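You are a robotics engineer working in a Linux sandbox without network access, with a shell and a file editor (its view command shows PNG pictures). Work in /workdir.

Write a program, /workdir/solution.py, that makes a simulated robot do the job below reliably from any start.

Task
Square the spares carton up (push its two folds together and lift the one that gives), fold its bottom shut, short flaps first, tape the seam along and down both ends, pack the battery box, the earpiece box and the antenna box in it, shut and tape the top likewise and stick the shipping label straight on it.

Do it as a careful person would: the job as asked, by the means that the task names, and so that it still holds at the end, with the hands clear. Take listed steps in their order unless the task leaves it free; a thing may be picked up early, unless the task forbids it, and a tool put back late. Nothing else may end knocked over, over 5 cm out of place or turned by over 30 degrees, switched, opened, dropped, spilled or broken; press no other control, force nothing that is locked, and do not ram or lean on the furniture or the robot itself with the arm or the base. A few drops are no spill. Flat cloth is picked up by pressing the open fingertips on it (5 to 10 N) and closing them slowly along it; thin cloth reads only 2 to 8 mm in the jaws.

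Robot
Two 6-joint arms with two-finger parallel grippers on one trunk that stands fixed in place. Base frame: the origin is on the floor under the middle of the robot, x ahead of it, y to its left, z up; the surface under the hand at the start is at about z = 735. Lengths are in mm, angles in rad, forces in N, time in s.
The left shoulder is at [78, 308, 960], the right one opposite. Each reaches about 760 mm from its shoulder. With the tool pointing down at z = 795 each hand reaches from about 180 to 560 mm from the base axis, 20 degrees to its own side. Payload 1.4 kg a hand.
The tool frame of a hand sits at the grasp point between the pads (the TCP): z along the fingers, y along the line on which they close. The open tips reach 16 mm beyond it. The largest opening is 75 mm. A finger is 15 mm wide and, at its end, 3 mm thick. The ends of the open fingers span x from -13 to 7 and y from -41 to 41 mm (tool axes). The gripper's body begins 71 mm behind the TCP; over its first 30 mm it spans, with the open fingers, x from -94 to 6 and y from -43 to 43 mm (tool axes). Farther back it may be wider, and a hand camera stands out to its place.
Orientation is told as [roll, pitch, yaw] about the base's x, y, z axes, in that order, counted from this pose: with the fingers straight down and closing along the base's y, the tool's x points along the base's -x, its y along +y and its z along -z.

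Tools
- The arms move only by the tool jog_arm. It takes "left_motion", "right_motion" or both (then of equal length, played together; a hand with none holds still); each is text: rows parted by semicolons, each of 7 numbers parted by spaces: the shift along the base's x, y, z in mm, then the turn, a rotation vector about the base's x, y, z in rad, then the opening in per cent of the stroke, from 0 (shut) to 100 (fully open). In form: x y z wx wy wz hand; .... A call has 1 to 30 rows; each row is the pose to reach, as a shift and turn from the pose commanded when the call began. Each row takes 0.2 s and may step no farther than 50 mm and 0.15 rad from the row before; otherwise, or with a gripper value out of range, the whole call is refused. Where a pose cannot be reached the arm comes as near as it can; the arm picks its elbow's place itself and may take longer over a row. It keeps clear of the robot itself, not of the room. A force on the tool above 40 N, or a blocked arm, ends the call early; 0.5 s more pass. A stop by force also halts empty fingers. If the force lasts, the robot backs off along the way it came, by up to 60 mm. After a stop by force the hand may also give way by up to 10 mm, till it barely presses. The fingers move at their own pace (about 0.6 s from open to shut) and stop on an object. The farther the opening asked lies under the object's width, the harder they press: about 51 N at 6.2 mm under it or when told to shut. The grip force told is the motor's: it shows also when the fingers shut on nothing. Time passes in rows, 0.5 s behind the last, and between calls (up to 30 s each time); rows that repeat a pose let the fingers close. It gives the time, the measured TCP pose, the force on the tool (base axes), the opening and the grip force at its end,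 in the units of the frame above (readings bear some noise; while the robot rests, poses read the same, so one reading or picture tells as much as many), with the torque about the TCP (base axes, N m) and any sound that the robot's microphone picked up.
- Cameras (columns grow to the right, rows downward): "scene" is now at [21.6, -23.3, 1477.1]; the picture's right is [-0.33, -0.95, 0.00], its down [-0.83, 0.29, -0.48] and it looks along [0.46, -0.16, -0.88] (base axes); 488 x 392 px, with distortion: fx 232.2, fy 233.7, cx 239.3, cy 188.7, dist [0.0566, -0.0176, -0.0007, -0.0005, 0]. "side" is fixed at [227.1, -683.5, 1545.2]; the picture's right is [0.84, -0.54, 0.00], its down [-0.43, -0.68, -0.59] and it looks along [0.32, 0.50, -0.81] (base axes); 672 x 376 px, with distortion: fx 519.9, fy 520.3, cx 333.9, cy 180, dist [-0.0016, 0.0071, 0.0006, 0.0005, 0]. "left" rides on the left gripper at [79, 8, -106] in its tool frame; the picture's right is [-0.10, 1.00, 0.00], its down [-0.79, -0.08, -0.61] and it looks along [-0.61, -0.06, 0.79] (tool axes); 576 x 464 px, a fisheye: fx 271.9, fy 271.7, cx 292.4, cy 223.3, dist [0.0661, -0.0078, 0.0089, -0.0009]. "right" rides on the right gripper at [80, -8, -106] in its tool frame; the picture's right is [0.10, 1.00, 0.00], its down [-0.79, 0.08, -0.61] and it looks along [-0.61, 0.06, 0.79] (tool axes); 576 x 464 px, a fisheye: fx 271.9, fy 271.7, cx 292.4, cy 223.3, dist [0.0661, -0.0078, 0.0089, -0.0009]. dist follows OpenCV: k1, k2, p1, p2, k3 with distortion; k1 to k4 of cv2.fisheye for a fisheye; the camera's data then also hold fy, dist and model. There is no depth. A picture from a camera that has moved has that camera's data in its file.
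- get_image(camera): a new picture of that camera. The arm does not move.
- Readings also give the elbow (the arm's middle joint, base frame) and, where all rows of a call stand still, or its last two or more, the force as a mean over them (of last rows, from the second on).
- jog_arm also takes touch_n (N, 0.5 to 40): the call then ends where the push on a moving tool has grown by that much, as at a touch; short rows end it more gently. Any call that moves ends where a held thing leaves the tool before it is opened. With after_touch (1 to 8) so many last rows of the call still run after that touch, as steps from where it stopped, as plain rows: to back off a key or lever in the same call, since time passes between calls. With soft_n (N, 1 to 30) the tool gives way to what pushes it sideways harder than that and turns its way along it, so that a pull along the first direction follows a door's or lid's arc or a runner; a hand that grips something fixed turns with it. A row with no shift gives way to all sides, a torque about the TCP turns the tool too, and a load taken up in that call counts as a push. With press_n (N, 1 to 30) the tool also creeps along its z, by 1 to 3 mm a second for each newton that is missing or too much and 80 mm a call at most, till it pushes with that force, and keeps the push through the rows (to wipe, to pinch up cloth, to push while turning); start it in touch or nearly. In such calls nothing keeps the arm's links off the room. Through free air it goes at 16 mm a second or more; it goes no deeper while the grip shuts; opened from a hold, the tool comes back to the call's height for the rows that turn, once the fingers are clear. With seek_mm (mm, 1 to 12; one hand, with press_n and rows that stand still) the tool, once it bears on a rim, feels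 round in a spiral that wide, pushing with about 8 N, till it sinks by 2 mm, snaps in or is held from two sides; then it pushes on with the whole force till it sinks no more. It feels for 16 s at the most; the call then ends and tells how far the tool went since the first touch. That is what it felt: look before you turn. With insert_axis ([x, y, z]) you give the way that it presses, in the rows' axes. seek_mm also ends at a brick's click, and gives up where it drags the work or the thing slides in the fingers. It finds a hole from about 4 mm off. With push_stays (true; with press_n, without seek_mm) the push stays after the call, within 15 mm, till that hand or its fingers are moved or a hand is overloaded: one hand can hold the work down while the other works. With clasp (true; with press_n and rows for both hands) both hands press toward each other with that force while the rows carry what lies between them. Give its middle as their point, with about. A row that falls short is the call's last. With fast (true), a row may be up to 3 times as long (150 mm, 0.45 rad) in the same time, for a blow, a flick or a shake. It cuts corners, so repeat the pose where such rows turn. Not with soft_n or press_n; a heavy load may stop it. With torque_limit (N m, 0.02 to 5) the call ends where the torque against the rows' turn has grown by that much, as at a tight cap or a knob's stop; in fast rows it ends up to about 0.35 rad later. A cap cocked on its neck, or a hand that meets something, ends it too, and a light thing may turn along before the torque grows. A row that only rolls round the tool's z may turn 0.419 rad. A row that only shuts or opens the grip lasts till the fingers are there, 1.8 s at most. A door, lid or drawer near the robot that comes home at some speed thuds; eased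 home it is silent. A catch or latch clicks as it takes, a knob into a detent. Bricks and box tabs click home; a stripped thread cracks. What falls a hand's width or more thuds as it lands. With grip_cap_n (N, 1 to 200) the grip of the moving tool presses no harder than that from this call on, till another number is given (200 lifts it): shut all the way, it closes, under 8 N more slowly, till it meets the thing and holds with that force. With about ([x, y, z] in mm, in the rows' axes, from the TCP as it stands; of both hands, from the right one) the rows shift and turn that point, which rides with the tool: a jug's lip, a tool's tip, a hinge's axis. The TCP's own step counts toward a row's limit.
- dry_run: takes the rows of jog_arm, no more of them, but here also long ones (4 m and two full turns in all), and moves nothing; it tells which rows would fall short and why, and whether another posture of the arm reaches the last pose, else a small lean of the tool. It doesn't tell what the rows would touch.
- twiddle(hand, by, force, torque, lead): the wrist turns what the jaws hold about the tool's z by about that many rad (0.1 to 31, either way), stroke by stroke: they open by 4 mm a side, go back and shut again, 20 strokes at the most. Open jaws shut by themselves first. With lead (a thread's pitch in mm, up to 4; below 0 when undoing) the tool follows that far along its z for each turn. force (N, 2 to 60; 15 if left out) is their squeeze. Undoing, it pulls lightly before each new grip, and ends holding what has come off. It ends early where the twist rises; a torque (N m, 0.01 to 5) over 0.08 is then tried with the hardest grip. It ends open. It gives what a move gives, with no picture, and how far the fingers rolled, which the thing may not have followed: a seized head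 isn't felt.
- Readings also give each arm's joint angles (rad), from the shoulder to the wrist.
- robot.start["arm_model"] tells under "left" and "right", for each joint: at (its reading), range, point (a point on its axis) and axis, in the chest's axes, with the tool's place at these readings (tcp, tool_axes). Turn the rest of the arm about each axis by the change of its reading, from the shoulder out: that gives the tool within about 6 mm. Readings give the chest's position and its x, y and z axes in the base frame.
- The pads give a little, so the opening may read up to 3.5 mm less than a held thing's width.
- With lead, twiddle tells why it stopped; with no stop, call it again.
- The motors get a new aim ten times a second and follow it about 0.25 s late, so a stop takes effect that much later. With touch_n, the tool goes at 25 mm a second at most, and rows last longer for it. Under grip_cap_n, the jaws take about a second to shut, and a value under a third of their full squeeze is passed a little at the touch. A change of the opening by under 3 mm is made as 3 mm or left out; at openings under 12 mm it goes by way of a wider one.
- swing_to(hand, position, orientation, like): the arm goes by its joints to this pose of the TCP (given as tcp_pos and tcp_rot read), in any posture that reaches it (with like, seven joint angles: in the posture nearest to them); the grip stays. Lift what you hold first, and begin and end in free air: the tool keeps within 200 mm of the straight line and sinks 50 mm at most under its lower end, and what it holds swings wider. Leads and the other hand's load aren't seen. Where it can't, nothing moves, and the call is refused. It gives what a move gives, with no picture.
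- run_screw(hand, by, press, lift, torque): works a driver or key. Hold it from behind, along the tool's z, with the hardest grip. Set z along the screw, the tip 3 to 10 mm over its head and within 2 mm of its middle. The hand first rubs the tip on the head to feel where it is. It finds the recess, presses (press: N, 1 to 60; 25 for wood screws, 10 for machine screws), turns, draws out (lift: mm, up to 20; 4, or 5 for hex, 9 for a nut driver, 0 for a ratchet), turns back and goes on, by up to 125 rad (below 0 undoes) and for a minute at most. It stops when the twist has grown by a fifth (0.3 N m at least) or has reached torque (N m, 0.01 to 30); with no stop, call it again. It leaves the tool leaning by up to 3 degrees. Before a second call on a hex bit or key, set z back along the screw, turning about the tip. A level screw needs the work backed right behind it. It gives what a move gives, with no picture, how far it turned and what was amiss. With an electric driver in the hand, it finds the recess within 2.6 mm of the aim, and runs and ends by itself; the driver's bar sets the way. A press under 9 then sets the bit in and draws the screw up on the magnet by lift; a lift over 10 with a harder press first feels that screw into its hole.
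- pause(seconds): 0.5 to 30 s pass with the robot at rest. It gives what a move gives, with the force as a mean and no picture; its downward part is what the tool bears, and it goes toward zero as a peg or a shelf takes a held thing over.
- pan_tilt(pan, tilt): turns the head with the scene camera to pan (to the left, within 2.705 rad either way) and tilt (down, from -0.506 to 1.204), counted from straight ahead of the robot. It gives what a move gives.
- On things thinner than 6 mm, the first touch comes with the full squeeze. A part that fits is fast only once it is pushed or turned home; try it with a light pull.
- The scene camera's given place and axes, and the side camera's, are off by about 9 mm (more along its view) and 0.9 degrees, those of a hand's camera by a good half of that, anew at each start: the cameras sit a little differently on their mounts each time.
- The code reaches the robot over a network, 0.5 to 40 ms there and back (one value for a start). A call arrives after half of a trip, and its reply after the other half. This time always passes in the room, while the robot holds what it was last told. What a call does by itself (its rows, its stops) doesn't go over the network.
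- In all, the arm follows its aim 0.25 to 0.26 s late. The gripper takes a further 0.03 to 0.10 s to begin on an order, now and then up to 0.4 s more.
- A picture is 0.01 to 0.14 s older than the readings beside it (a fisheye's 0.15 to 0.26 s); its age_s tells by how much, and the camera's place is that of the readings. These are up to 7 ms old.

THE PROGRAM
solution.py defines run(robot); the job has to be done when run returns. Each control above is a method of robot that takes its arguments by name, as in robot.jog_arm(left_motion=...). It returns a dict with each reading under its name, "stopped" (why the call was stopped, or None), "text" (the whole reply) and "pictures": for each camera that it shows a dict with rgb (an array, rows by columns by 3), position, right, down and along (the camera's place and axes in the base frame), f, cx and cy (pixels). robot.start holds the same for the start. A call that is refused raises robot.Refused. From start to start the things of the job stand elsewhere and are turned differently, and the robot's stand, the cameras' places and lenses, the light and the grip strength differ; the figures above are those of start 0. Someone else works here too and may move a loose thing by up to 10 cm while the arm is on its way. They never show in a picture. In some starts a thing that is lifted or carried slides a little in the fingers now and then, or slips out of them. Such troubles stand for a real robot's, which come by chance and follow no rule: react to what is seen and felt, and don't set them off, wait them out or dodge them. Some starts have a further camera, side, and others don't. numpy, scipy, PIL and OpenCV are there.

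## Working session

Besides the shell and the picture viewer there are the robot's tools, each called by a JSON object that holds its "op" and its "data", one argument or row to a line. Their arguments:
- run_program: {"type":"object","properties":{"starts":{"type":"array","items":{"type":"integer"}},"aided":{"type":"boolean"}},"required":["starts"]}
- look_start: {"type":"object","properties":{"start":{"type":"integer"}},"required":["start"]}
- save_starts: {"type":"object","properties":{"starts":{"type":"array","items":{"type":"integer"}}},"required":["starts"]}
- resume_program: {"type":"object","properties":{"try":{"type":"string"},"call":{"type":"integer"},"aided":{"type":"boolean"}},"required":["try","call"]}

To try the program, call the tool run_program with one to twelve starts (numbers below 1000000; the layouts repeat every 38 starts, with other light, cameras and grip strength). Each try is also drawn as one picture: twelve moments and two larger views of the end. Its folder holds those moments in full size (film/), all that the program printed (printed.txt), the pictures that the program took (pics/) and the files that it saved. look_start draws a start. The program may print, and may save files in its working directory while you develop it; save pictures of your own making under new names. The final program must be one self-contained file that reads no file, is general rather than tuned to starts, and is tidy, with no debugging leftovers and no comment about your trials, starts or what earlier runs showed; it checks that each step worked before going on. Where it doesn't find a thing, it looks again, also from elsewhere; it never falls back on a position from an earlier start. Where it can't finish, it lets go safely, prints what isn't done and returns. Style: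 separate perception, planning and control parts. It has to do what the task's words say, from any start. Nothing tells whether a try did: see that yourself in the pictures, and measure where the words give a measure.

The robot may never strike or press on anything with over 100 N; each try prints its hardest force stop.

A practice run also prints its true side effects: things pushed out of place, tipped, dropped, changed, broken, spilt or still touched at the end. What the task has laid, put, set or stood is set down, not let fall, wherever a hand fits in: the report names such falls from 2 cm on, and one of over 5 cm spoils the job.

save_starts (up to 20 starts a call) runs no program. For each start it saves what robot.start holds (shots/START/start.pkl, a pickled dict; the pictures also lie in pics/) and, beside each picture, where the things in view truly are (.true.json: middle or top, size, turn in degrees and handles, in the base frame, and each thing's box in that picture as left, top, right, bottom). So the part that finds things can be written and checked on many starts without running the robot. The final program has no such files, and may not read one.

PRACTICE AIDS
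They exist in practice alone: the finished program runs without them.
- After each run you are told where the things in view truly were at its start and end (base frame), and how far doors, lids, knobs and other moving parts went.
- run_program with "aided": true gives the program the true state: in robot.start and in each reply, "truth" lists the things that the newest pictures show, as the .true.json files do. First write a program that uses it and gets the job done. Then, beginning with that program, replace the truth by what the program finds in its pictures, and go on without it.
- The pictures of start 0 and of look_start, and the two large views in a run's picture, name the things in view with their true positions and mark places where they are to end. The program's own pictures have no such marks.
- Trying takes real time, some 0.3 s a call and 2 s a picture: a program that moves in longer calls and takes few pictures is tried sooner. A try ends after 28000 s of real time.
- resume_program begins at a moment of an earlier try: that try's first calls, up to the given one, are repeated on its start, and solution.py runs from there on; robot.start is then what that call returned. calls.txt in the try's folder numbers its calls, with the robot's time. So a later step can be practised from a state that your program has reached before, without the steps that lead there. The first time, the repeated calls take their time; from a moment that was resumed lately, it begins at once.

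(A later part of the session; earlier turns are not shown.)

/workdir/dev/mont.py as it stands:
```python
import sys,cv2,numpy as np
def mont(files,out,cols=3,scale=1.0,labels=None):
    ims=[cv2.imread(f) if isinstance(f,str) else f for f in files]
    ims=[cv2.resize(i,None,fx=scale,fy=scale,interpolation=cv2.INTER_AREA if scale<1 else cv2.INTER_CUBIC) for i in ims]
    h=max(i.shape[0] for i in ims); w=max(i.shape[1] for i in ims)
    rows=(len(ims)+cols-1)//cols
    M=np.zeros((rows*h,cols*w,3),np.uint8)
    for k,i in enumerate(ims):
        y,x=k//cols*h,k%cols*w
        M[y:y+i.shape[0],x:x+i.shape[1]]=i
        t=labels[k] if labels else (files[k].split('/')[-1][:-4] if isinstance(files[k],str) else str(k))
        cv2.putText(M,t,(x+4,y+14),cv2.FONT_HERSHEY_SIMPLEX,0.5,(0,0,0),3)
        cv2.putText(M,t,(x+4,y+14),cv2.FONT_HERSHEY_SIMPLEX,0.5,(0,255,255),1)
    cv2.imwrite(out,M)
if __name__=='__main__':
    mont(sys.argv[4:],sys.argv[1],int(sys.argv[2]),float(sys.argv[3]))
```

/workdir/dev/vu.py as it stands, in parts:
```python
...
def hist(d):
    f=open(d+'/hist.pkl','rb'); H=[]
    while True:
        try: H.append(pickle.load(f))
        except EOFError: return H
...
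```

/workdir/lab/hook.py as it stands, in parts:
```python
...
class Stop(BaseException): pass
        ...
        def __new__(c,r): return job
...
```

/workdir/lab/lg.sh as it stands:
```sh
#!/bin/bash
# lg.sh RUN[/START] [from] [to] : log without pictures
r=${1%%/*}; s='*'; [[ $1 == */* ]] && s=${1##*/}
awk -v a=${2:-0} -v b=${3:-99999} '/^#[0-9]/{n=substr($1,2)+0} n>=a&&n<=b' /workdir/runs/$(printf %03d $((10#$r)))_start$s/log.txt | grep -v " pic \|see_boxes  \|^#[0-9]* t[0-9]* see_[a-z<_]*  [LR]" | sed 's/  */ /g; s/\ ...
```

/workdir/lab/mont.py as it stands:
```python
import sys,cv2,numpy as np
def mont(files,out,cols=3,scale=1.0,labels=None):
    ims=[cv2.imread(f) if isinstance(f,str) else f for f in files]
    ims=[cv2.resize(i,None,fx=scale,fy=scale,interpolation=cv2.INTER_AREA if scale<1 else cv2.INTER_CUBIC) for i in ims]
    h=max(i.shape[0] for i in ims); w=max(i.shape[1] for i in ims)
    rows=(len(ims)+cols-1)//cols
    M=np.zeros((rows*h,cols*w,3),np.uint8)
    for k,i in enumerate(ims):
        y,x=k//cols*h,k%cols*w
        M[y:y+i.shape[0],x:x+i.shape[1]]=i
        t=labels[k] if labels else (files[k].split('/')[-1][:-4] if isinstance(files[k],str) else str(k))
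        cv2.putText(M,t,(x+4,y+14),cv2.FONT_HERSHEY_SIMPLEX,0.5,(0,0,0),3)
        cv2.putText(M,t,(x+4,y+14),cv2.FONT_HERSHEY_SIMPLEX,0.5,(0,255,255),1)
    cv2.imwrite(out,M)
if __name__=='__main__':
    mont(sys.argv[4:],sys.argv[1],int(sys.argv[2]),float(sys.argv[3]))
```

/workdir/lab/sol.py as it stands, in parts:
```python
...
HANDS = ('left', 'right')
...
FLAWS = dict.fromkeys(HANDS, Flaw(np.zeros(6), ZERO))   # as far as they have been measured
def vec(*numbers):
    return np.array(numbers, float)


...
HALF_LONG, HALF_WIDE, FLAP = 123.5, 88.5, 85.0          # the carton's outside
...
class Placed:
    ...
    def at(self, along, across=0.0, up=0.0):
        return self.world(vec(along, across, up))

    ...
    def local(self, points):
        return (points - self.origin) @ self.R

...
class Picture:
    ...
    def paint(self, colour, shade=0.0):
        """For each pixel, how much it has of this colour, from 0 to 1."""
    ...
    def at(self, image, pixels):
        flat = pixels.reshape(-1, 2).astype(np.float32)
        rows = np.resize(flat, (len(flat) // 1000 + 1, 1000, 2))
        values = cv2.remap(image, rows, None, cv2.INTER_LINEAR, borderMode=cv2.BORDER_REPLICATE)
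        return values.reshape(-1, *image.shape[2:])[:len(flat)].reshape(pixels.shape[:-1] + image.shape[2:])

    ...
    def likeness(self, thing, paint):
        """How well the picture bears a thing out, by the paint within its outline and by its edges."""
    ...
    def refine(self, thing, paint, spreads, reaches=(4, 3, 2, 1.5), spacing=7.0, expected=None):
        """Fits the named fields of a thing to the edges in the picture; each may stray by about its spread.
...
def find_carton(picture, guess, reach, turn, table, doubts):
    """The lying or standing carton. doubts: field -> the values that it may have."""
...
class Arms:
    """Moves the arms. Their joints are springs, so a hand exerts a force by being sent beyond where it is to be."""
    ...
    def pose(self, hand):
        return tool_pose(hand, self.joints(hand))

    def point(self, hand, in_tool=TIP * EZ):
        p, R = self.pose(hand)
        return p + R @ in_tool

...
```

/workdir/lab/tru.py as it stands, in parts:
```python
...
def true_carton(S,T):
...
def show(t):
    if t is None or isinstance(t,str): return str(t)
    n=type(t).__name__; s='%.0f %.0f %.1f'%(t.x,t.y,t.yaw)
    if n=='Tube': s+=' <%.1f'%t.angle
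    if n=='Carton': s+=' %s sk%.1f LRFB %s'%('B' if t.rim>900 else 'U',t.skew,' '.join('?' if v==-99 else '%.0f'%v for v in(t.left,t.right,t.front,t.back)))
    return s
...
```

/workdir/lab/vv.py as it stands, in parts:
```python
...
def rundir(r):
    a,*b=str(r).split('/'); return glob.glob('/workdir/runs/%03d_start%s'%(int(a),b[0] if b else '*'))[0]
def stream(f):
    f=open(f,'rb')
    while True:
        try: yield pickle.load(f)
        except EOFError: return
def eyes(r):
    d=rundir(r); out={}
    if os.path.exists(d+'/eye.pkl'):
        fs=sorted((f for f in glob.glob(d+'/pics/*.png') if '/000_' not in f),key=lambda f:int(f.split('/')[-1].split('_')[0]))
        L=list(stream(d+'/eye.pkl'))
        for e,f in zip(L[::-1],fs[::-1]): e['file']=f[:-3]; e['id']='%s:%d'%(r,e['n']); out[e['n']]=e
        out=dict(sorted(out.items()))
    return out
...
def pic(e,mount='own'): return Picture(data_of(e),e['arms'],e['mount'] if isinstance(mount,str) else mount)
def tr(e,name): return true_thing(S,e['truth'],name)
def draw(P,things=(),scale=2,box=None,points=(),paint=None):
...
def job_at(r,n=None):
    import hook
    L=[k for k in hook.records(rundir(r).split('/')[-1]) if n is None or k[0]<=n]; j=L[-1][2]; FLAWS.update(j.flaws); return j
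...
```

View /tmp/v.png

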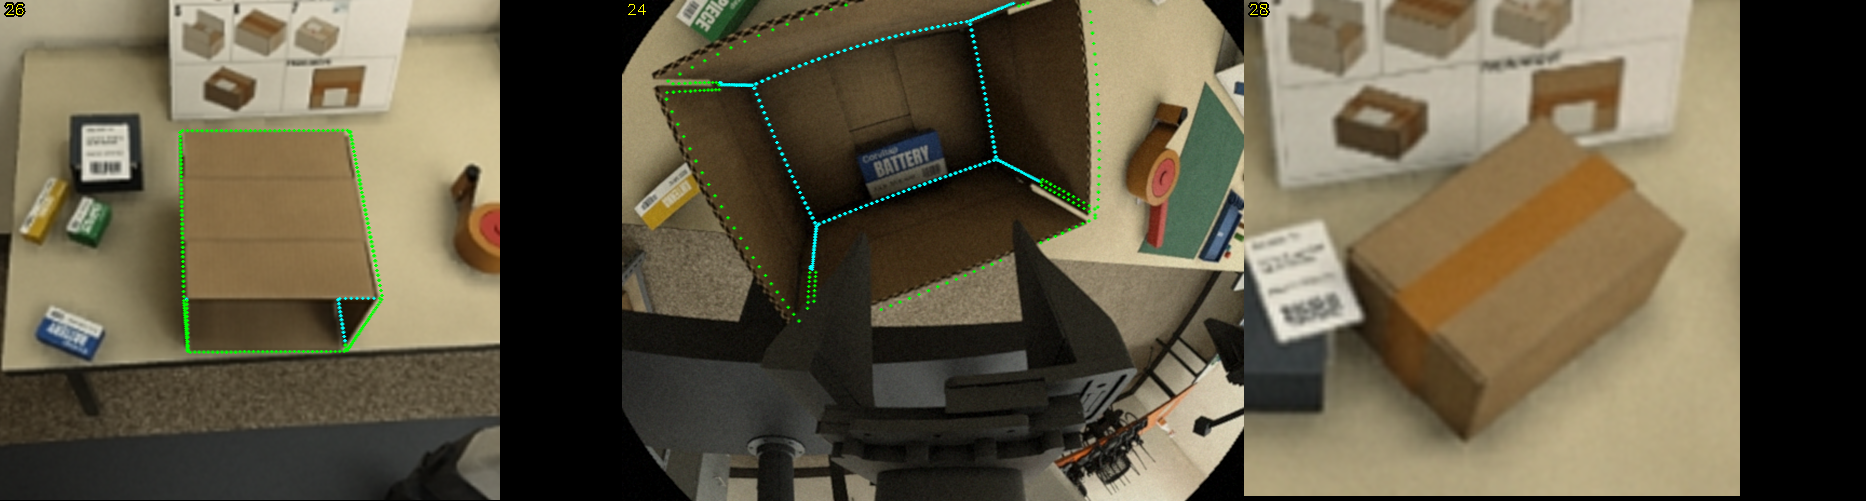

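```bash
cd /workdir && export OMP_NUM_THREADS=1 PYTHONPATH=$PYTHONPATH:lab:tmp && W=170 lab/lg.sh 103/28 506 556; python3 - <<'E'
from vv import *
last=None
for n,f,kw,st,who in stream(rundir('103/28')+'/hist.pkl'):
    if 500<n<570:
        T={x['name']:x for x in st.get('truth') or []}
        o=[(k[:9],np.round(T[k]['centre']).tolist(),round(T[k]['yaw']),round(T[k].get('tilt',-1))) for k in T if 'label' in k]
        if o and o!=last: print(n,o); last=o
E3=eyes('103/28'); ns=[n for n in E3 if n>506]; print(ns[:12])
mont([draw(pic(E3[n]),[],3,(vec(560,-50,830),85)) for n in (ns[0],[n for n in ns if n>520][0],[n for n in ns if n>534][0],[n for n in ns if n>548][0])],'/tmp/v.png',4,1,list('abcd'))
E
```

```text
#506 t1036 is_taped R[625 -312 887] F[0 -2 1] w75.1 | 486 -154 -43.0 U sk0.7 LRFB 90 90 90 90
 TAPED (123.5, 0, -6) 1.0
== 10 stick the label on @507 t1036 cpu83 real1216
 SEE carton 487 -154 -42.8 U sk-2.4 LRFB 90 90 90 90 | true 486 -154 -43.0 U sk0.0 LRFB ? 90 90 ?
 SEE feeder 643 165 -27.3 | true 645 165 -28.0
#512 t1044 label L[555 206 836] F[2 0 1] w21.8 | 486 -154 -43.0 U sk0.7 LRFB 90 90 90 90
#513 t1047 label L[595 184 830] F[-2 0 1] w5.5 | 487 -155 -43.0 U sk0.7 LRFB 90 90 90 90
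#514 t1053 label L[480 227 874] F[7 -3 -16] w5.2 | 486 -154 -43.0 U sk0.7 LRFB 90 ? 90 90
#515 t1057 label L[447 -60 859] F[-7 11 -2] w3.3 | 509 -220 -51.0 U sk0.7 LRFB 90 90 90 90
#516 t1062 label L[465 -75 853] F[-10 8 10] w3.3 | 524 -240 -56.0 U sk0.7 LRFB 90 90 90 90
#517 t1065 dab R[537 -154 884] F[5 0 1] 
#518 t1067 dab R[537 -154 850] F[-2 1 8] 
#519 t1072 label L[414 -43 891] F[2 -4 -4] w10.4 
#520 t1074 label R[537 -153 882] F[-5 0 -1] 
== 10 stick the label on @520 t1074 cpu84 real1270
 SEE carton 525 -239 -55.8 U sk-2.3 LRFB 90 90 90 90 | true 524 -240 -56.0 U sk0.7 LRFB 90 90 90 90
 SEE feeder 522 -51 12.8 | true 523 -52 13.0
#526 t1086 label L[420 -83 834] F[-1 2 3] w22.2 
#527 t1090 label L[462 -76 826] F[-1 0 1] | 530 -244 -57.0 U sk0.7 LRFB 90 90 90 90
#528 t1095 label L[364 -94 918] F[0 0 -1] | 530 -244 -57.0 U sk0.7 LRFB 90 ? 90 90
#529 t1102 label L[527 -184 972] F[-2 3 0] | 530 -244 -57.0 U sk0.7 LRFB 90 90 90 90
#530 t1106 label L[527 -178 877] F[-1 2 0] 
#531 t1109 dab R[573 -249 885] F[6 -1 0] 
#532 t1111 dab R[572 -251 849] F[0 0 7] 
#533 t1117 label L[483 -113 893] F[2 -1 -1] w10.0 
#534 t1118 label R[573 -250 880] F[1 0 -1] 
== 10 stick the label on @534 t1118 cpu87 real1301
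 SEE carton 531 -243 -56.2 U sk-2.3 LRFB 90 90 90 90 | true 530 -244 -57.0 U sk0.7 LRFB 90 90 90 90
 SEE feeder 522 -51 12.9 | true 523 -52 13.0
#540 t1131 label L[419 -87 834] F[-2 5 4] w21.8 
#541 t1134 label L[466 -79 830] F[2 -2 0] | 534 -248 -56.0 U sk0.7 LRFB 90 90 90 90
#542 t1140 label L[364 -94 918] F[1 -2 -3] | 534 -248 -56.0 U sk0.7 LRFB 90 ? 90 90
#543 t1147 label L[533 -188 970] F[-3 2 0] | 534 -248 -56.0 U sk0.7 LRFB 90 90 90 90
#544 t1152 label L[533 -182 879] F[-6 6 2] 
#545 t1154 dab R[578 -254 883] F[-2 1 1] | 533 -248 -56.0 U sk0.7 LRFB 90 90 90 90
#546 t1157 dab R[580 -254 849] F[2 -1 9] 
#547 t1162 label L[490 -116 893] F[4 -4 -3] w10.0 
#548 t1164 label R[579 -254 881] F[8 -2 0] | 534 -249 -56.0 U sk0.7 LRFB 90 90 90 90
== 10 stick the label on @548 t1164 cpu90 real1354
 SEE carton 534 -247 -55.9 U sk-2.2 LRFB 90 90 90 90 | true 533 -248 -56.0 U sk0.7 LRFB 90 90 90 90
501 [('shipping ', [645.0, 165.0, 810.0], -118, 0)]
512 [('shipping ', [645.0, 165.0, 810.0], -118, 0), ('label fee', [668.0, 153.0, 772.0], -118, 0)]
513 [('shipping ', [645.0, 165.0, 813.0], -118, 0), ('label fee', [668.0, 153.0, 772.0], -118, 0)]
514 [('shipping ', [522.0, 204.0, 856.0], -120, 15), ('label fee', [529.0, 202.0, 791.0], -118, 21)]
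515 [('shipping ', [487.0, -27.0, 829.0], -40, 45), ('label fee', [480.0, 12.0, 804.0], -34, 45)]
516 [('shipping ', [507.0, -44.0, 830.0], -36, 38), ('label fee', [501.0, -7.0, 802.0], -31, 38)]
517 [('shipping ', [508.0, -44.0, 830.0], -37, 38), ('label fee', [502.0, -7.0, 802.0], -32, 38)]
518 [('shipping ', [508.0, -44.0, 830.0], -37, 38), ('label fee', [502.0, -7.0, 801.0], -32, 38)]
519 [('shipping ', [523.0, -52.0, 810.0], -77, 0), ('label fee', [490.0, -19.0, 772.0], -6, 0)]
522 [('shipping ', [523.0, -52.0, 810.0], -77, 0)]
526 [('shipping ', [523.0, -52.0, 810.0], -77, 0), ('label fee', [490.0, -19.0, 772.0], -6, 0)]
529 [('shipping ', [523.0, -52.0, 810.0], -77, 0)]
533 [('shipping ', [523.0, -52.0, 810.0], -77, 0), ('label fee', [490.0, -19.0, 772.0], -6, 0)]
536 [('shipping ', [523.0, -52.0, 810.0], -77, 0)]
540 [('shipping ', [523.0, -52.0, 810.0], -77, 0), ('label fee', [490.0, -19.0, 772.0], -6, 0)]
541 [('shipping ', [533.0, -40.0, 815.0], -75, 2), ('label fee', [490.0, -19.0, 772.0], -6, 0)]
542 [('shipping ', [420.0, -51.0, 879.0], -76, 42), ('label fee', [490.0, -19.0, 772.0], -6, 0)]
543 [('shipping ', [591.0, -219.0, 919.0], -141, 34)]
544 [('shipping ', [595.0, -215.0, 850.0], -143, 0)]
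545 [('shipping ', [595.0, -216.0, 850.0], -143, 3)]
547 [('shipping ', [594.0, -214.0, 841.0], -143, 3), ('label fee', [490.0, -19.0, 772.0], -6, 0)]
548 [('shipping ', [594.0, -214.0, 840.0], -143, 0), ('label fee', [490.0, -19.0, 772.0], -6, 0)]
550 [('shipping ', [594.0, -214.0, 840.0], -143, 0)]
[507, 509, 510, 511, 523, 524, 525, 537, 538, 539, 551, 552]
```

```bash
cd /workdir && export OMP_NUM_THREADS=1 PYTHONPATH=$PYTHONPATH:lab:tmp; cat > lab/raises.py <<'E'
"""raises.py RUN...: the tube's angle through raise_wall"""
from vv import *
for r in sys.argv[1:]:
  for d in sorted(glob.glob('/workdir/runs/%03d_start*'%int(r))):
    rr=r+'/'+d.split('start')[1]; j=job_at(rr); A=Arms.__new__(Arms); out=[]; k=0; T=None
    for n,f,kw,st,who in stream(d+'/hist.pkl'):
        if f in('get_image','pan_tilt') or not who.startswith(('raise_wall','overfold<')): continue
        K=true_carton(S,{x['name']:x for x in st.get('truth') or []}); A.state=st; k+=1
        if isinstance(K,Tube): T=K
        if T is None: continue
        l,rt=(T.local(A.point(h)) for h in HANDS); a='%d'%K.angle if isinstance(K,Tube) else 'T'
        if k==6: out.append('#%d L%d,%d,%d R%d,%d,%d:'%(n,*l,*rt))
        if k==8: out.append('F%d/%d'%(abs(st['left_wrist_force'][1]),abs(st['right_wrist_force'][1])))
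        if 6<k<15: out.append('%s(%d)'%(a,rt[2]))
        if k in (19,22): out.append('|'+a+' f%d'%st['right_wrist_force'][2])
    print(rr,*out)
E
python3 lab/raises.py 102 103 97
```

```text
102/12
102/13 #220 L-122,-1,0 R282,5,0: 3(3) F24/23 5(8) 8(18) 15(36) 21(55) 29(78) 40(104) 55(133) |121 f2 |135 f2
102/14 #126 L-120,-2,1 R286,0,0: 2(2) F24/23 5(10) 8(20) 13(33) 21(57) 31(83) 41(108) 55(134) |121 f1 |135 f2
102/15 #147 L-118,0,4 R284,2,0: 2(2) F24/20 4(7) 8(18) 13(34) 22(57) 31(82) 42(109) 55(132) |121 f1 |135 f4
102/16 #140 L-149,0,61 R311,5,67: 2(0) F5/1 2(0) 2(0) 2(0) 2(2) 4(8) 8(19) 14(35) |71 f0 |121 f0
102/17 #126 L-116,0,1 R287,-1,-3: 4(2) F26/21 6(9) 10(20) 15(34) 22(56) 31(79) 43(107) 55(131) |119 f1 |135 f2
102/19 #126 L-118,-21,0 R284,-14,0: 3(3) F24/23 5(9) 8(19) 14(36) 22(57) 30(80) 41(106) 54(132) |120 f1 |135 f3
102/20
102/21 #138 L-115,-1,0 R288,2,0: 3(4) F24/24 5(8) 9(21) 14(34) 21(54) 30(80) 41(105) 55(133) |121 f1 |135 f3
102/22 #126 L-117,-14,-2 R288,-8,-1: 3(3) F24/22 5(9) 10(21) 14(35) 23(59) 30(80) 42(107) 55(132) |120 f1 |135 f3
102/23 #126 L-119,-13,-2 R283,-7,1: 2(3) F23/23 4(8) 8(20) 14(37) 21(57) 30(82) 41(109) 53(132) |121 f2 |135 f4
102/25 #126 L-124,-1,-1 R288,1,1: 2(3) F25/25 5(10) 8(20) 14(36) 21(57) 30(81) 42(109) 54(134) |121 f2 |135 f4
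103/13 #165 L-119,0,-1 R284,2,0: 3(2) F23/23 4(7) 9(20) 14(35) 21(55) 30(80) 42(108) 53(132) |120 f0 |135 f2
103/24 #144 L-121,-25,-1 R286,-14,-1: 3(2) F26/22 5(9) 9(20) 14(34) 22(56) 30(78) 41(105) 55(132) |120 f3 |135 f3
103/26 #137 L-121,-22,-2 R286,-17,3: 2(3) F24/22 4(9) 8(20) 13(36) 21(58) 30(82) 41(108) 54(134) |121 f2 |135 f2
103/28 #115 L-120,-4,-4 R286,0,0: 2(1) F23/21 5(9) 8(20) 13(35) 22(58) 30(81) 42(108) 54(133) |121 f1 |135 f2
103/29 #110 L-114,-2,0 R290,4,3: 2(3) F22/23 3(7) 7(19) 13(35) 21(59) 30(83) 41(109) 53(134) |121 f1 |135 f3
103/30
103/31 #151 L-119,-12,-1 R284,-6,2: 3(5) F24/22 4(9) 8(22) 14(39) 21(60) 29(81) 42(110) 54(135) |121 f1 |135 f2
103/32 #126 L-114,0,-3 R285,2,-3: 4(1) F24/19 6(7) 10(19) 14(33) 22(56) 31(79) 43(107) 54(130) |119 f1 |135 f2
103/33 #162 L-119,-1,0 R285,3,-1: 4(5) F25/24 5(8) 9(19) 14(34) 21(55) 30(78) 42(107) 54(131) |119 f2 |135 f1
103/34 #155 L-120,-30,-2 R287,-21,-4: 2(2) F26/22 2(7) 2(16) 2(30) 2(56) 2(82) 2(111) 2(138) |119 f-2 |106 f1
103/35 #115 L-120,-4,0 R286,2,1: 2(2) F25/21 4(8) 8(20) 13(34) 22(58) 30(82) 42(109) 54(133) |122 f2 |135 f4
103/36 #126 L-118,-2,-2 R289,1,-3: 4(2) F25/21 6(7) 10(20) 15(34) 23(56) 31(79) 43(107) 55(131) |120 f1 |135 f1
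97/0 #153 L-126,-26,-5 R285,-20,0: 3(3) F22/25 5(10) 9(20) 14(34) 22(57) 31(83) 42(109) 55(134) |121 f2 |135 f1
97/18 #194 L-147,-8,60 R312,-6,65: 2(-1) F6/3 2(-1) 2(-1) 2(-2) 4(3) 6(9) 10(20) 15(37) |71 f1 |120 f0
97/2 #137 L-117,3,-2 R283,13,0: 3(1) F24/24 5(9) 9(21) 14(35) 22(57) 30(80) 42(107) 54(131) |120 f2 |135 f2
97/27 #150 L-119,-21,1 R287,-21,-2: 3(2) F25/21 6(10) 9(19) 14(33) 22(56) 31(79) 42(106) 55(132) |120 f1 |135 f3
97/3 #137 L-114,-2,0 R287,0,0: 3(2) F22/22 5(8) 9(21) 15(37) 21(57) 31(83) 42(109) 54(133) |121 f1 |135 f4
97/5 #126 L-120,-2,-1 R283,-2,0: 2(0) F24/23 4(6) 9(19) 14(34) 21(56) 30(79) 42(108) 54(131) |120 f1 |135 f0
97/6 #110 L-117,6,-2 R286,12,-1: 3(3) F24/23 5(9) 10(21) 15(36) 22(58) 31(80) 42(108) 53(130) |120 f0 |135 f2
97/7 #137 L-117,-5,-1 R281,2,0: 2(1) F23/20 4(8) 9(20) 14(35) 22(58) 30(81) 41(107) 54(133) |120 f0 |135 f1
```

```bash
cd /workdir && export OMP_NUM_THREADS=1 PYTHONPATH=$PYTHONPATH:lab:tmp && python3 - <<'E'
from vv import *
for rr,m in (('103/34',155),('103/24',144),('103/26',137),('103/29',110),('103/32',126),('103/35',115),('97/0',153),('97/5',126),('102/23',126)):
    j=job_at(rr); A=Arms.__new__(Arms); o=[]
    for n,f,kw,st,who in stream(rundir(rr)+'/hist.pkl'):
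        if n in (m+1,m+3):
            T=true_carton(S,{x['name']:x for x in st.get('truth') or []}); A.state=st
            o+=['%s sl%d x%d z%.0f'%(h[0],np.degrees(np.arctan2(A.pose(h)[1][:,2]@T.a,-A.pose(h)[1][2,2])),np.degrees(np.arcsin(A.pose(h)[1][:,0]@T.a)),T.local(A.point(h))[2]) for h in HANDS]
    print(rr,*o,np.degrees(FLAWS['left'].angles[3:]),np.degrees(FLAWS['right'].angles[3:]))
E
W=200 lab/lg.sh 102/16 120 126; grep -c "== 5" runs/103_start31/log.txt; grep -h "TAPED\|^== 5\|SEE gun" runs/103_start31/log.txt | sed 's/  */ /g; s/cpu.*//' | tr '\n' ';' | cut -c1-1500
```

```text
103/34 l sl33 x11 z-2 r sl1 x1 z2 l sl33 x11 z-2 r sl1 x1 z16 [ 2.  -0.5  0.2] [ 0.4  0.5 -0.2]
103/24 l sl34 x10 z0 r sl2 x1 z3 l sl34 x10 z0 r sl2 x1 z20 [-2.  -0.1  1.7] [ 3.   0.6 -0.3]
103/26 l sl35 x9 z-1 r sl3 x0 z4 l sl35 x9 z-1 r sl3 x1 z21 [-0.9  2.7 -3.5] [-1.5 -0.2  3.5]
103/29 l sl35 x8 z2 r sl3 x0 z4 l sl35 x8 z2 r sl3 x1 z19 [-1.4 -1.6 -1.8] [-4.2  1.2 -1.1]
103/32 l sl34 x9 z-2 r sl1 x0 z2 l sl34 x9 z-2 r sl1 x0 z20 [-2.1  2.6 -0.5] [ 2.7 -0.4  1.3]
103/35 l sl35 x8 z3 r sl2 x0 z3 l sl35 x9 z2 r sl2 x1 z20 [ 2.  -3.   2.2] [ 2.5 -1.4  0.9]
97/0 l sl34 x9 z-4 r sl3 x0 z4 l sl34 x9 z-4 r sl3 x0 z21 [ 3.3  0.2 -2.4] [-2.6  0.6  0. ]
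97/5 l sl35 x8 z-0 r sl2 x0 z1 l sl34 x9 z-0 r sl2 x1 z20 [ 2.8 -0.9 -2.4] [-2.7  1.1 -3.1]
102/23 l sl35 x8 z-0 r sl2 x0 z4 l sl35 x8 z-1 r sl3 x0 z20 [1.2 2.8 3.1] [ 1.4 -2.2  2.8]
#120 t161 raise_wall L[438 24 810] F[0 -1 2] 
#121 t163 raise_wall R[432 -440 818] F[1 0 1] 
#123 t165 raise_wall L[431 24 748] F[-4 3 7] R[430 -433 751] F[0 -1 3] 
#124 t166 raise_wall L[433 0 753] F[-1 1 0] R[432 -425 752] F[1 0 0] STOP stopped in row 2 (left hand): the force on the tool passed its limit at 40 N (the readings are from after the stop); the comma
!! Trouble: a move ended early: stopped in row 2 (left hand): the force on the tool passed its limit at 40 N (the readings are from after the stop); the commanded pose is now the measured one.
#125 t167 let_go L[432 2 752] F[1 0 1] 
#126 t168 let_go L[426 27 793] F[2 -1 0] 
13
 SEE gun 667 -534 2.2 | true None; SEE gun 667 -534 2.2 | true None; SEE gun 513 -572 33.3 | true 507 -580 33.0;== 5 tape the bottom @231 t470 ; SEE gun 513 -572 33.2 | true 507 -580 33.0;== 5 tape the bottom @285 t559 ; TAPED (-115.5, 0, 4) 1.0; TAPED (-123.5, 0, -6) 1.0; TAPED (123.5, 0, -6) 0.1; SEE gun 512 -571 33.6 | true 506 -579 33.0;== 5 tape the bottom @343 t657 ; TAPED (-115.5, 0, 4) 1.0; TAPED (-123.5, 0, -6) 1.0; TAPED (123.5, 0, -6) 0.075; SEE gun 511 -569 33.4 | true 506 -576 33.0;== 5 tape the bottom @401 t755 ; TAPED (-115.5, 0, 4) 1.0; TAPED (-123.5, 0, -6) 1.0; TAPED (123.5, 0, -6) 0.1; SEE gun 512 -571 33.8 | true 507 -578 33.0;== 5 tape the bottom @459 t853 ; TAPED (-115.5, 0, 4) 1.0; TAPED (-123.5, 0, -6) 1.0; TAPED (123.5, 0, -6) 0.125; SEE gun 513 -569 34.1 | true 507 -576 33.0;== 5 tape the bottom @516 t949 ; TAPED (-115.5, 0, 4) 1.0; TAPED (-123.5, 0, -6) 1.0; TAPED (123.5, 0, -6) 0.05; SEE gun 522 -567 34.5 | true 516 -575 34.0;== 5 tape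 the bottom @573 t1046 ; TAPED (-115.5, 0, 4) 1.0; TAPED (-123.5, 0, -6) 1.0; TAPED (123.5, 0, -6) 0.075; SEE gun 524 -570 36.1 | true 518 -577 35.0;== 5 tape the bottom @630 t1143 ; TAPED (-115.5, 0, 4) 1.0; TAPED (-123.5, 0, -6) 1.0; TAPED (123.5, 0, -6) 0.075; SEE gun 531 -569 36.9 | true 526 -576 36.0; SEE gun 531 -569 36.7 | true 526 -576 36.0;== 5 tape the bottom @646 t1165 ; TAPED (-115.5, 0, 4) 1.0; TAPED (-123.5, 0, -6) 1.0; TAPED (123.5, 0, -6) 0.05; SEE gun 515 -572 33.8 | true 509 -579 33.0;== 5 tape the b
```

```bash
cd /workdir && export OMP_NUM_THREADS=1 PYTHONPATH=$PYTHONPATH:lab:tmp && W=170 lab/lg.sh 103/31 243 262 | grep -v "^#2[45][0-9] t[0-9]* move R[^|]*$"; python3 - <<'E'
from vv import *
E=eyes('103/26'); e=E[158]; P=pic(e); t=e['things']['carton']; br=P.paint('brown'); print(show(t))
for a in (60,90):
    g=replace(t,angle=a); c=find_carton(P,g,120,20,e['things']['table'],{'angle':a+vec(-10,0,10)}); print(a,show(c),c and P.likeness(c,br))
c,sh,fi=P.refine(tr(e,'carton'),br,dict(x=10,y=10,yaw=5,angle=5)); print(show(c),sh,fi,P.likeness(c,br))
E=eyes('103/31'); ns=[n for n,x in E.items() if x['cam']=='right' and x['who'].startswith('is_taped')]; print(ns)
mont([draw(P,[c],2.5,(vec(450,-170,800),80),paint=br)]+[draw(pic(E[n]),[],1.33,(E[n]['things']['carton'].at(HALF_LONG,0,-25),150),points=[E[n]['things']['carton'].at(HALF_LONG,0,z) for z in (-6,-38)]) for n in (ns[0],ns[4],ns[-2])],'/tmp/v.png',4,1,list('abcd'))
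E
```

```text
#243 t489 hold_seam L[406 -107 936] F[0 1 18] w74.3 | 486 -159 -42.0 B sk-0.8 LRFB 90 90 90 90
#244 t497 sight R[554 -207 1158] F[7 0 1] w21.8 
 ROLLER read [94.8 5.7 50.3] seen [92.1 -4.3 47.3] true [87.8 -5.3 51.5] [12.8 0.9 0.1]
#247 t499 move R[610 -255 1054] F[1 0 -1] w21.8 | 486 -159 -42.0 B sk-0.8 LRFB 90 ? 90 90
 aim [161.5 -60. 14. ] read [166. -0. -53.] F [0. 1. -1.] true [164. 3. -51.] [14. 3. 3.] 
 aim [152.5 -60. 14. ] read [151. -3. -65.] F [-0. -0. 1.] true [150. 1. -64.] [13. 3. 1.] 
#249 t502 move R[584 -234 1046] F[6 -5 -2] w21.8 | 476 -155 -42.0 B sk-0.8 LRFB 90 ? 90 90
 aim [136.5 -58. 14. -6.5] read [123. -3. -62.] F [-6. 0. -1.] true [139. 3. -59.] [12. 3. 1.] 
#251 t503 move R[583 -229 1068] F[4 -4 -6] w21.8 | 476 -155 -42.0 B sk-0.8 LRFB 90 90 90 90
 aim [136.5 -36. 15. -6.5] read [122. -1. -40.] F [-6. -1. 0.] true [138. 7. -38.] [13. 3. 1.] 
 aim [136.5 -18. 15. -6.5] read [120. -1. -21.] F [-6. -1. 0.] true [135. 6. -18.] [12. 3. 2.] rip
#255 t508 move R[538 -196 1118] F[6 -1 2] w21.8 | 489 -160 -42.0 B sk-0.8 LRFB 90 90 90 90
 aim [115.5 17. 26. 0. 3. ] read [107. -7. 16.] F [0. 1. -3.] true [104. -5. 18.] [24. 2. 2.] 
 aim [113.5 17. 26. 0. 7. ] read [107. -8. 15.] F [1. 2. -8.] true [106. -4. 18.] [24. 2. 2.] snap, rip
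#258 t510 move R[546 -196 1116] F[-4 -1 2] w21.8 | 489 -160 -42.0 B sk-0.8 LRFB 90 ? 90 90
 aim [113.5 17. 26. 0. 7. ] read [110. -3. 15.] F [1. 1. -8.] true [110. 0. 18.] [24. 2. 2.] 
#260 t512 move R[526 -176 1111] F[5 -1 4] w21.8 {'heard': 'rip'} 
 aim [90. 17. 29.5 -0.5 7.5] read [97. -0. 15.] F [-1. -0. -7.] true [97. 2. 17.] [29. 2. 1.] rip
#261 t514 move R[480 -136 1103] F[2 0 4] w21.8 {'heard': 'rip'} 
 aim [50. 17. 35. -0.5 7.5] read [53. -1. 14.] F [-1. -1. -6.] true [53. 1. 18.] [35. 2. 1.] rip
#262 t516 run L[374 -32 974] F[2 -3 0] w74.5 
449 -200 -94.7 <92.0
60 451 -137 -93.2 <75.2 3493.3467
90 446 -186 -93.5 <92.7 3435.977
446 -192 -93.5 <94.6 305 0.6754098360655738 3429.491
[290, 348, 406, 464, 521, 578, 635, 651, 711, 769, 827, 886, 1112]
```

View /tmp/v.png

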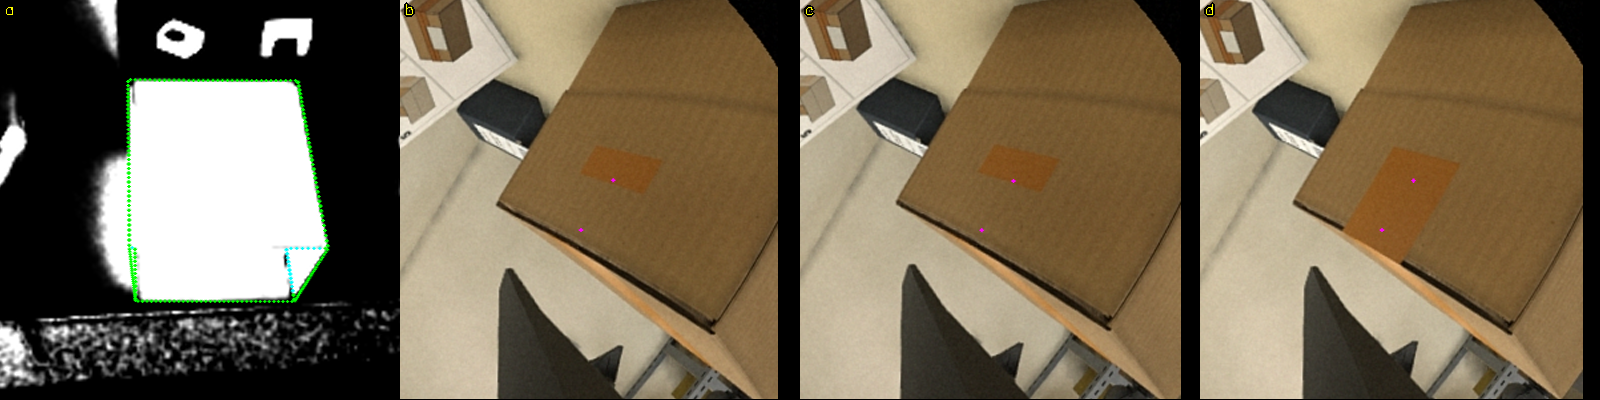

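```bash
cd /workdir && export OMP_NUM_THREADS=1 PYTHONPATH=$PYTHONPATH:lab:tmp && cat lab/climbs.py | head -30; python3 lab/climbs.py 103 | cut -c1-200
```

```text
"""climbs.py RUN...: across offsets (read,true) at sight, before wall, on climb, on top, on descent; first passes only"""
import sys,re,glob,numpy as np
num=lambda s:[float(x) for x in re.findall(r'-?\d+\.?\d*',s)]
rows=[]
for r in sys.argv[1:]:
  for d in sorted(glob.glob('/workdir/runs/%03d_start*'%int(r))):
    cur=None; step=None; seen=set()
    for l in open(d+'/log.txt'):
        if l.startswith('== '): step=l.split()[1]
        if 'ROLLER' in l and 'seen None' not in l:
            b=[num(x) for x in re.findall(r'\[[^\]]*\]',l)]
            cur=dict(d=d[-11:].replace('start','').split('/')[-1]+'s'+step,sight=b[2][1]-b[1][1] if len(b)>2 else np.nan,free=[],climb=[],top=[],down=[])
            if step not in seen: rows.append(cur)
            seen.add(step)
        elif l.startswith('      aim') and cur:
            b=[num(x) for x in re.findall(r'\[[^\]]*\]',l)]
            if len(b)<4: continue
            a=b[0]+[0,0]; k='climb' if a[3]<-3 else 'down' if a[3]>3 else 'top' if a[4]>5 and a[0]>-100 else 'free' if a[0]>140 else None
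            if k: cur[k].append((b[1][1],b[3][1]))
for c in rows:
    print(c['d'],'sight %+.0f'%c['sight'],*['%s %+.0f/%+.0f'%(k,*np.mean(c[k],0)) for k in('free','climb','top','down') if c[k]])
for k in('free','climb','top','down'):
    v=np.array([np.mean(c[k],0) for c in rows if c[k]]); print(k,'read %.1f true %.1f sd %.1f  diff %.1f sd %.1f'%(v[:,0].mean(),v[:,1].mean(),v[:,1].std(),np.diff(v).mean(),np.diff(v).std()))
print('sight',np.nanmean([c['sight'] for c in rows]),np.nanstd([c['sight'] for c in rows]))
103_13s5 sight -0 free -3/-0 climb -3/-5 top -2/+2 down -7/-0
103_13s9 sight +1 free -2/+0 climb -0/+1 top -2/+0 down -7/-2
103_24s5 sight +3 free -2/+2 climb -4/+0 top -2/+2 down -8/+1
103_24s9 sight +0 free -2/+0 climb +0/+2 top -3/+1 down -9/-4
103_28s5 sight -1 free -2/+2 climb -2/+2 top -2/-0 down -8/-6
103_28s9 sight -0 free -2/+2 climb -3/-1 top -2/+1 down -7/-5
103_29s5 sight -1 free -3/+2 climb +0/+3 top -4/+1 down -7/+2
103_29s9 sight -2 free -3/+1 climb -2/+3 top -4/+4 down -11/+1
103_30s5 sight -5 free -2/+0 climb -3/-5 top -0/-1 down -8/-9
103_30s9 sight -1 free -2/+3 climb -1/+2 top -1/+0 down -9/-8
103_31s5 sight -1 free -2/+2 climb -2/+5 top -3/-0 down -8/-4
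103_31s9 sight +1 free -2/+1 climb -1/+1 top -3/+1 down -8/-4
103_32s5 sight -6 free -3/+0 climb -2/+0 top -1/-2 down -10/-11
103_32s9 sight -4 free -4/+0 climb -5/-4 top -1/-1 down -9/-8
103_33s5 sight -2 free -2/+1 climb -3/-1 top -2/-0 down -8/-5
103_33s9 sight -0 free -2/+2 climb -1/+2 top -2/+0 down -8/-4
103_35s5 sight -4 free -3/-4 climb -1/-2 top -2/-1 down -9/-6
103_35s9 sight -4 free -2/-4 climb -3/-5 top -3/-0 down -11/-6
103_36s5 sight +0 free -2/+2 climb -3/-3 top -1/+3 down -8/-0
103_36s9 sight -3 free -4/-2 climb +0/+0 top -2/-3 down -7/-7
free read -2.5 true 0.4 sd 1.9  diff 3.0 sd 1.7
climb read -1.9 true -0.1 sd 2.8  diff 1.7 sd 2.3
top read -2.1 true 0.4 sd 1.6  diff 2.5 sd 2.1
down read -8.3 true -4.4 sd 3.5  diff 3.9 sd 3.4
sight -1.4650000000000003 2.0914767510063315
```

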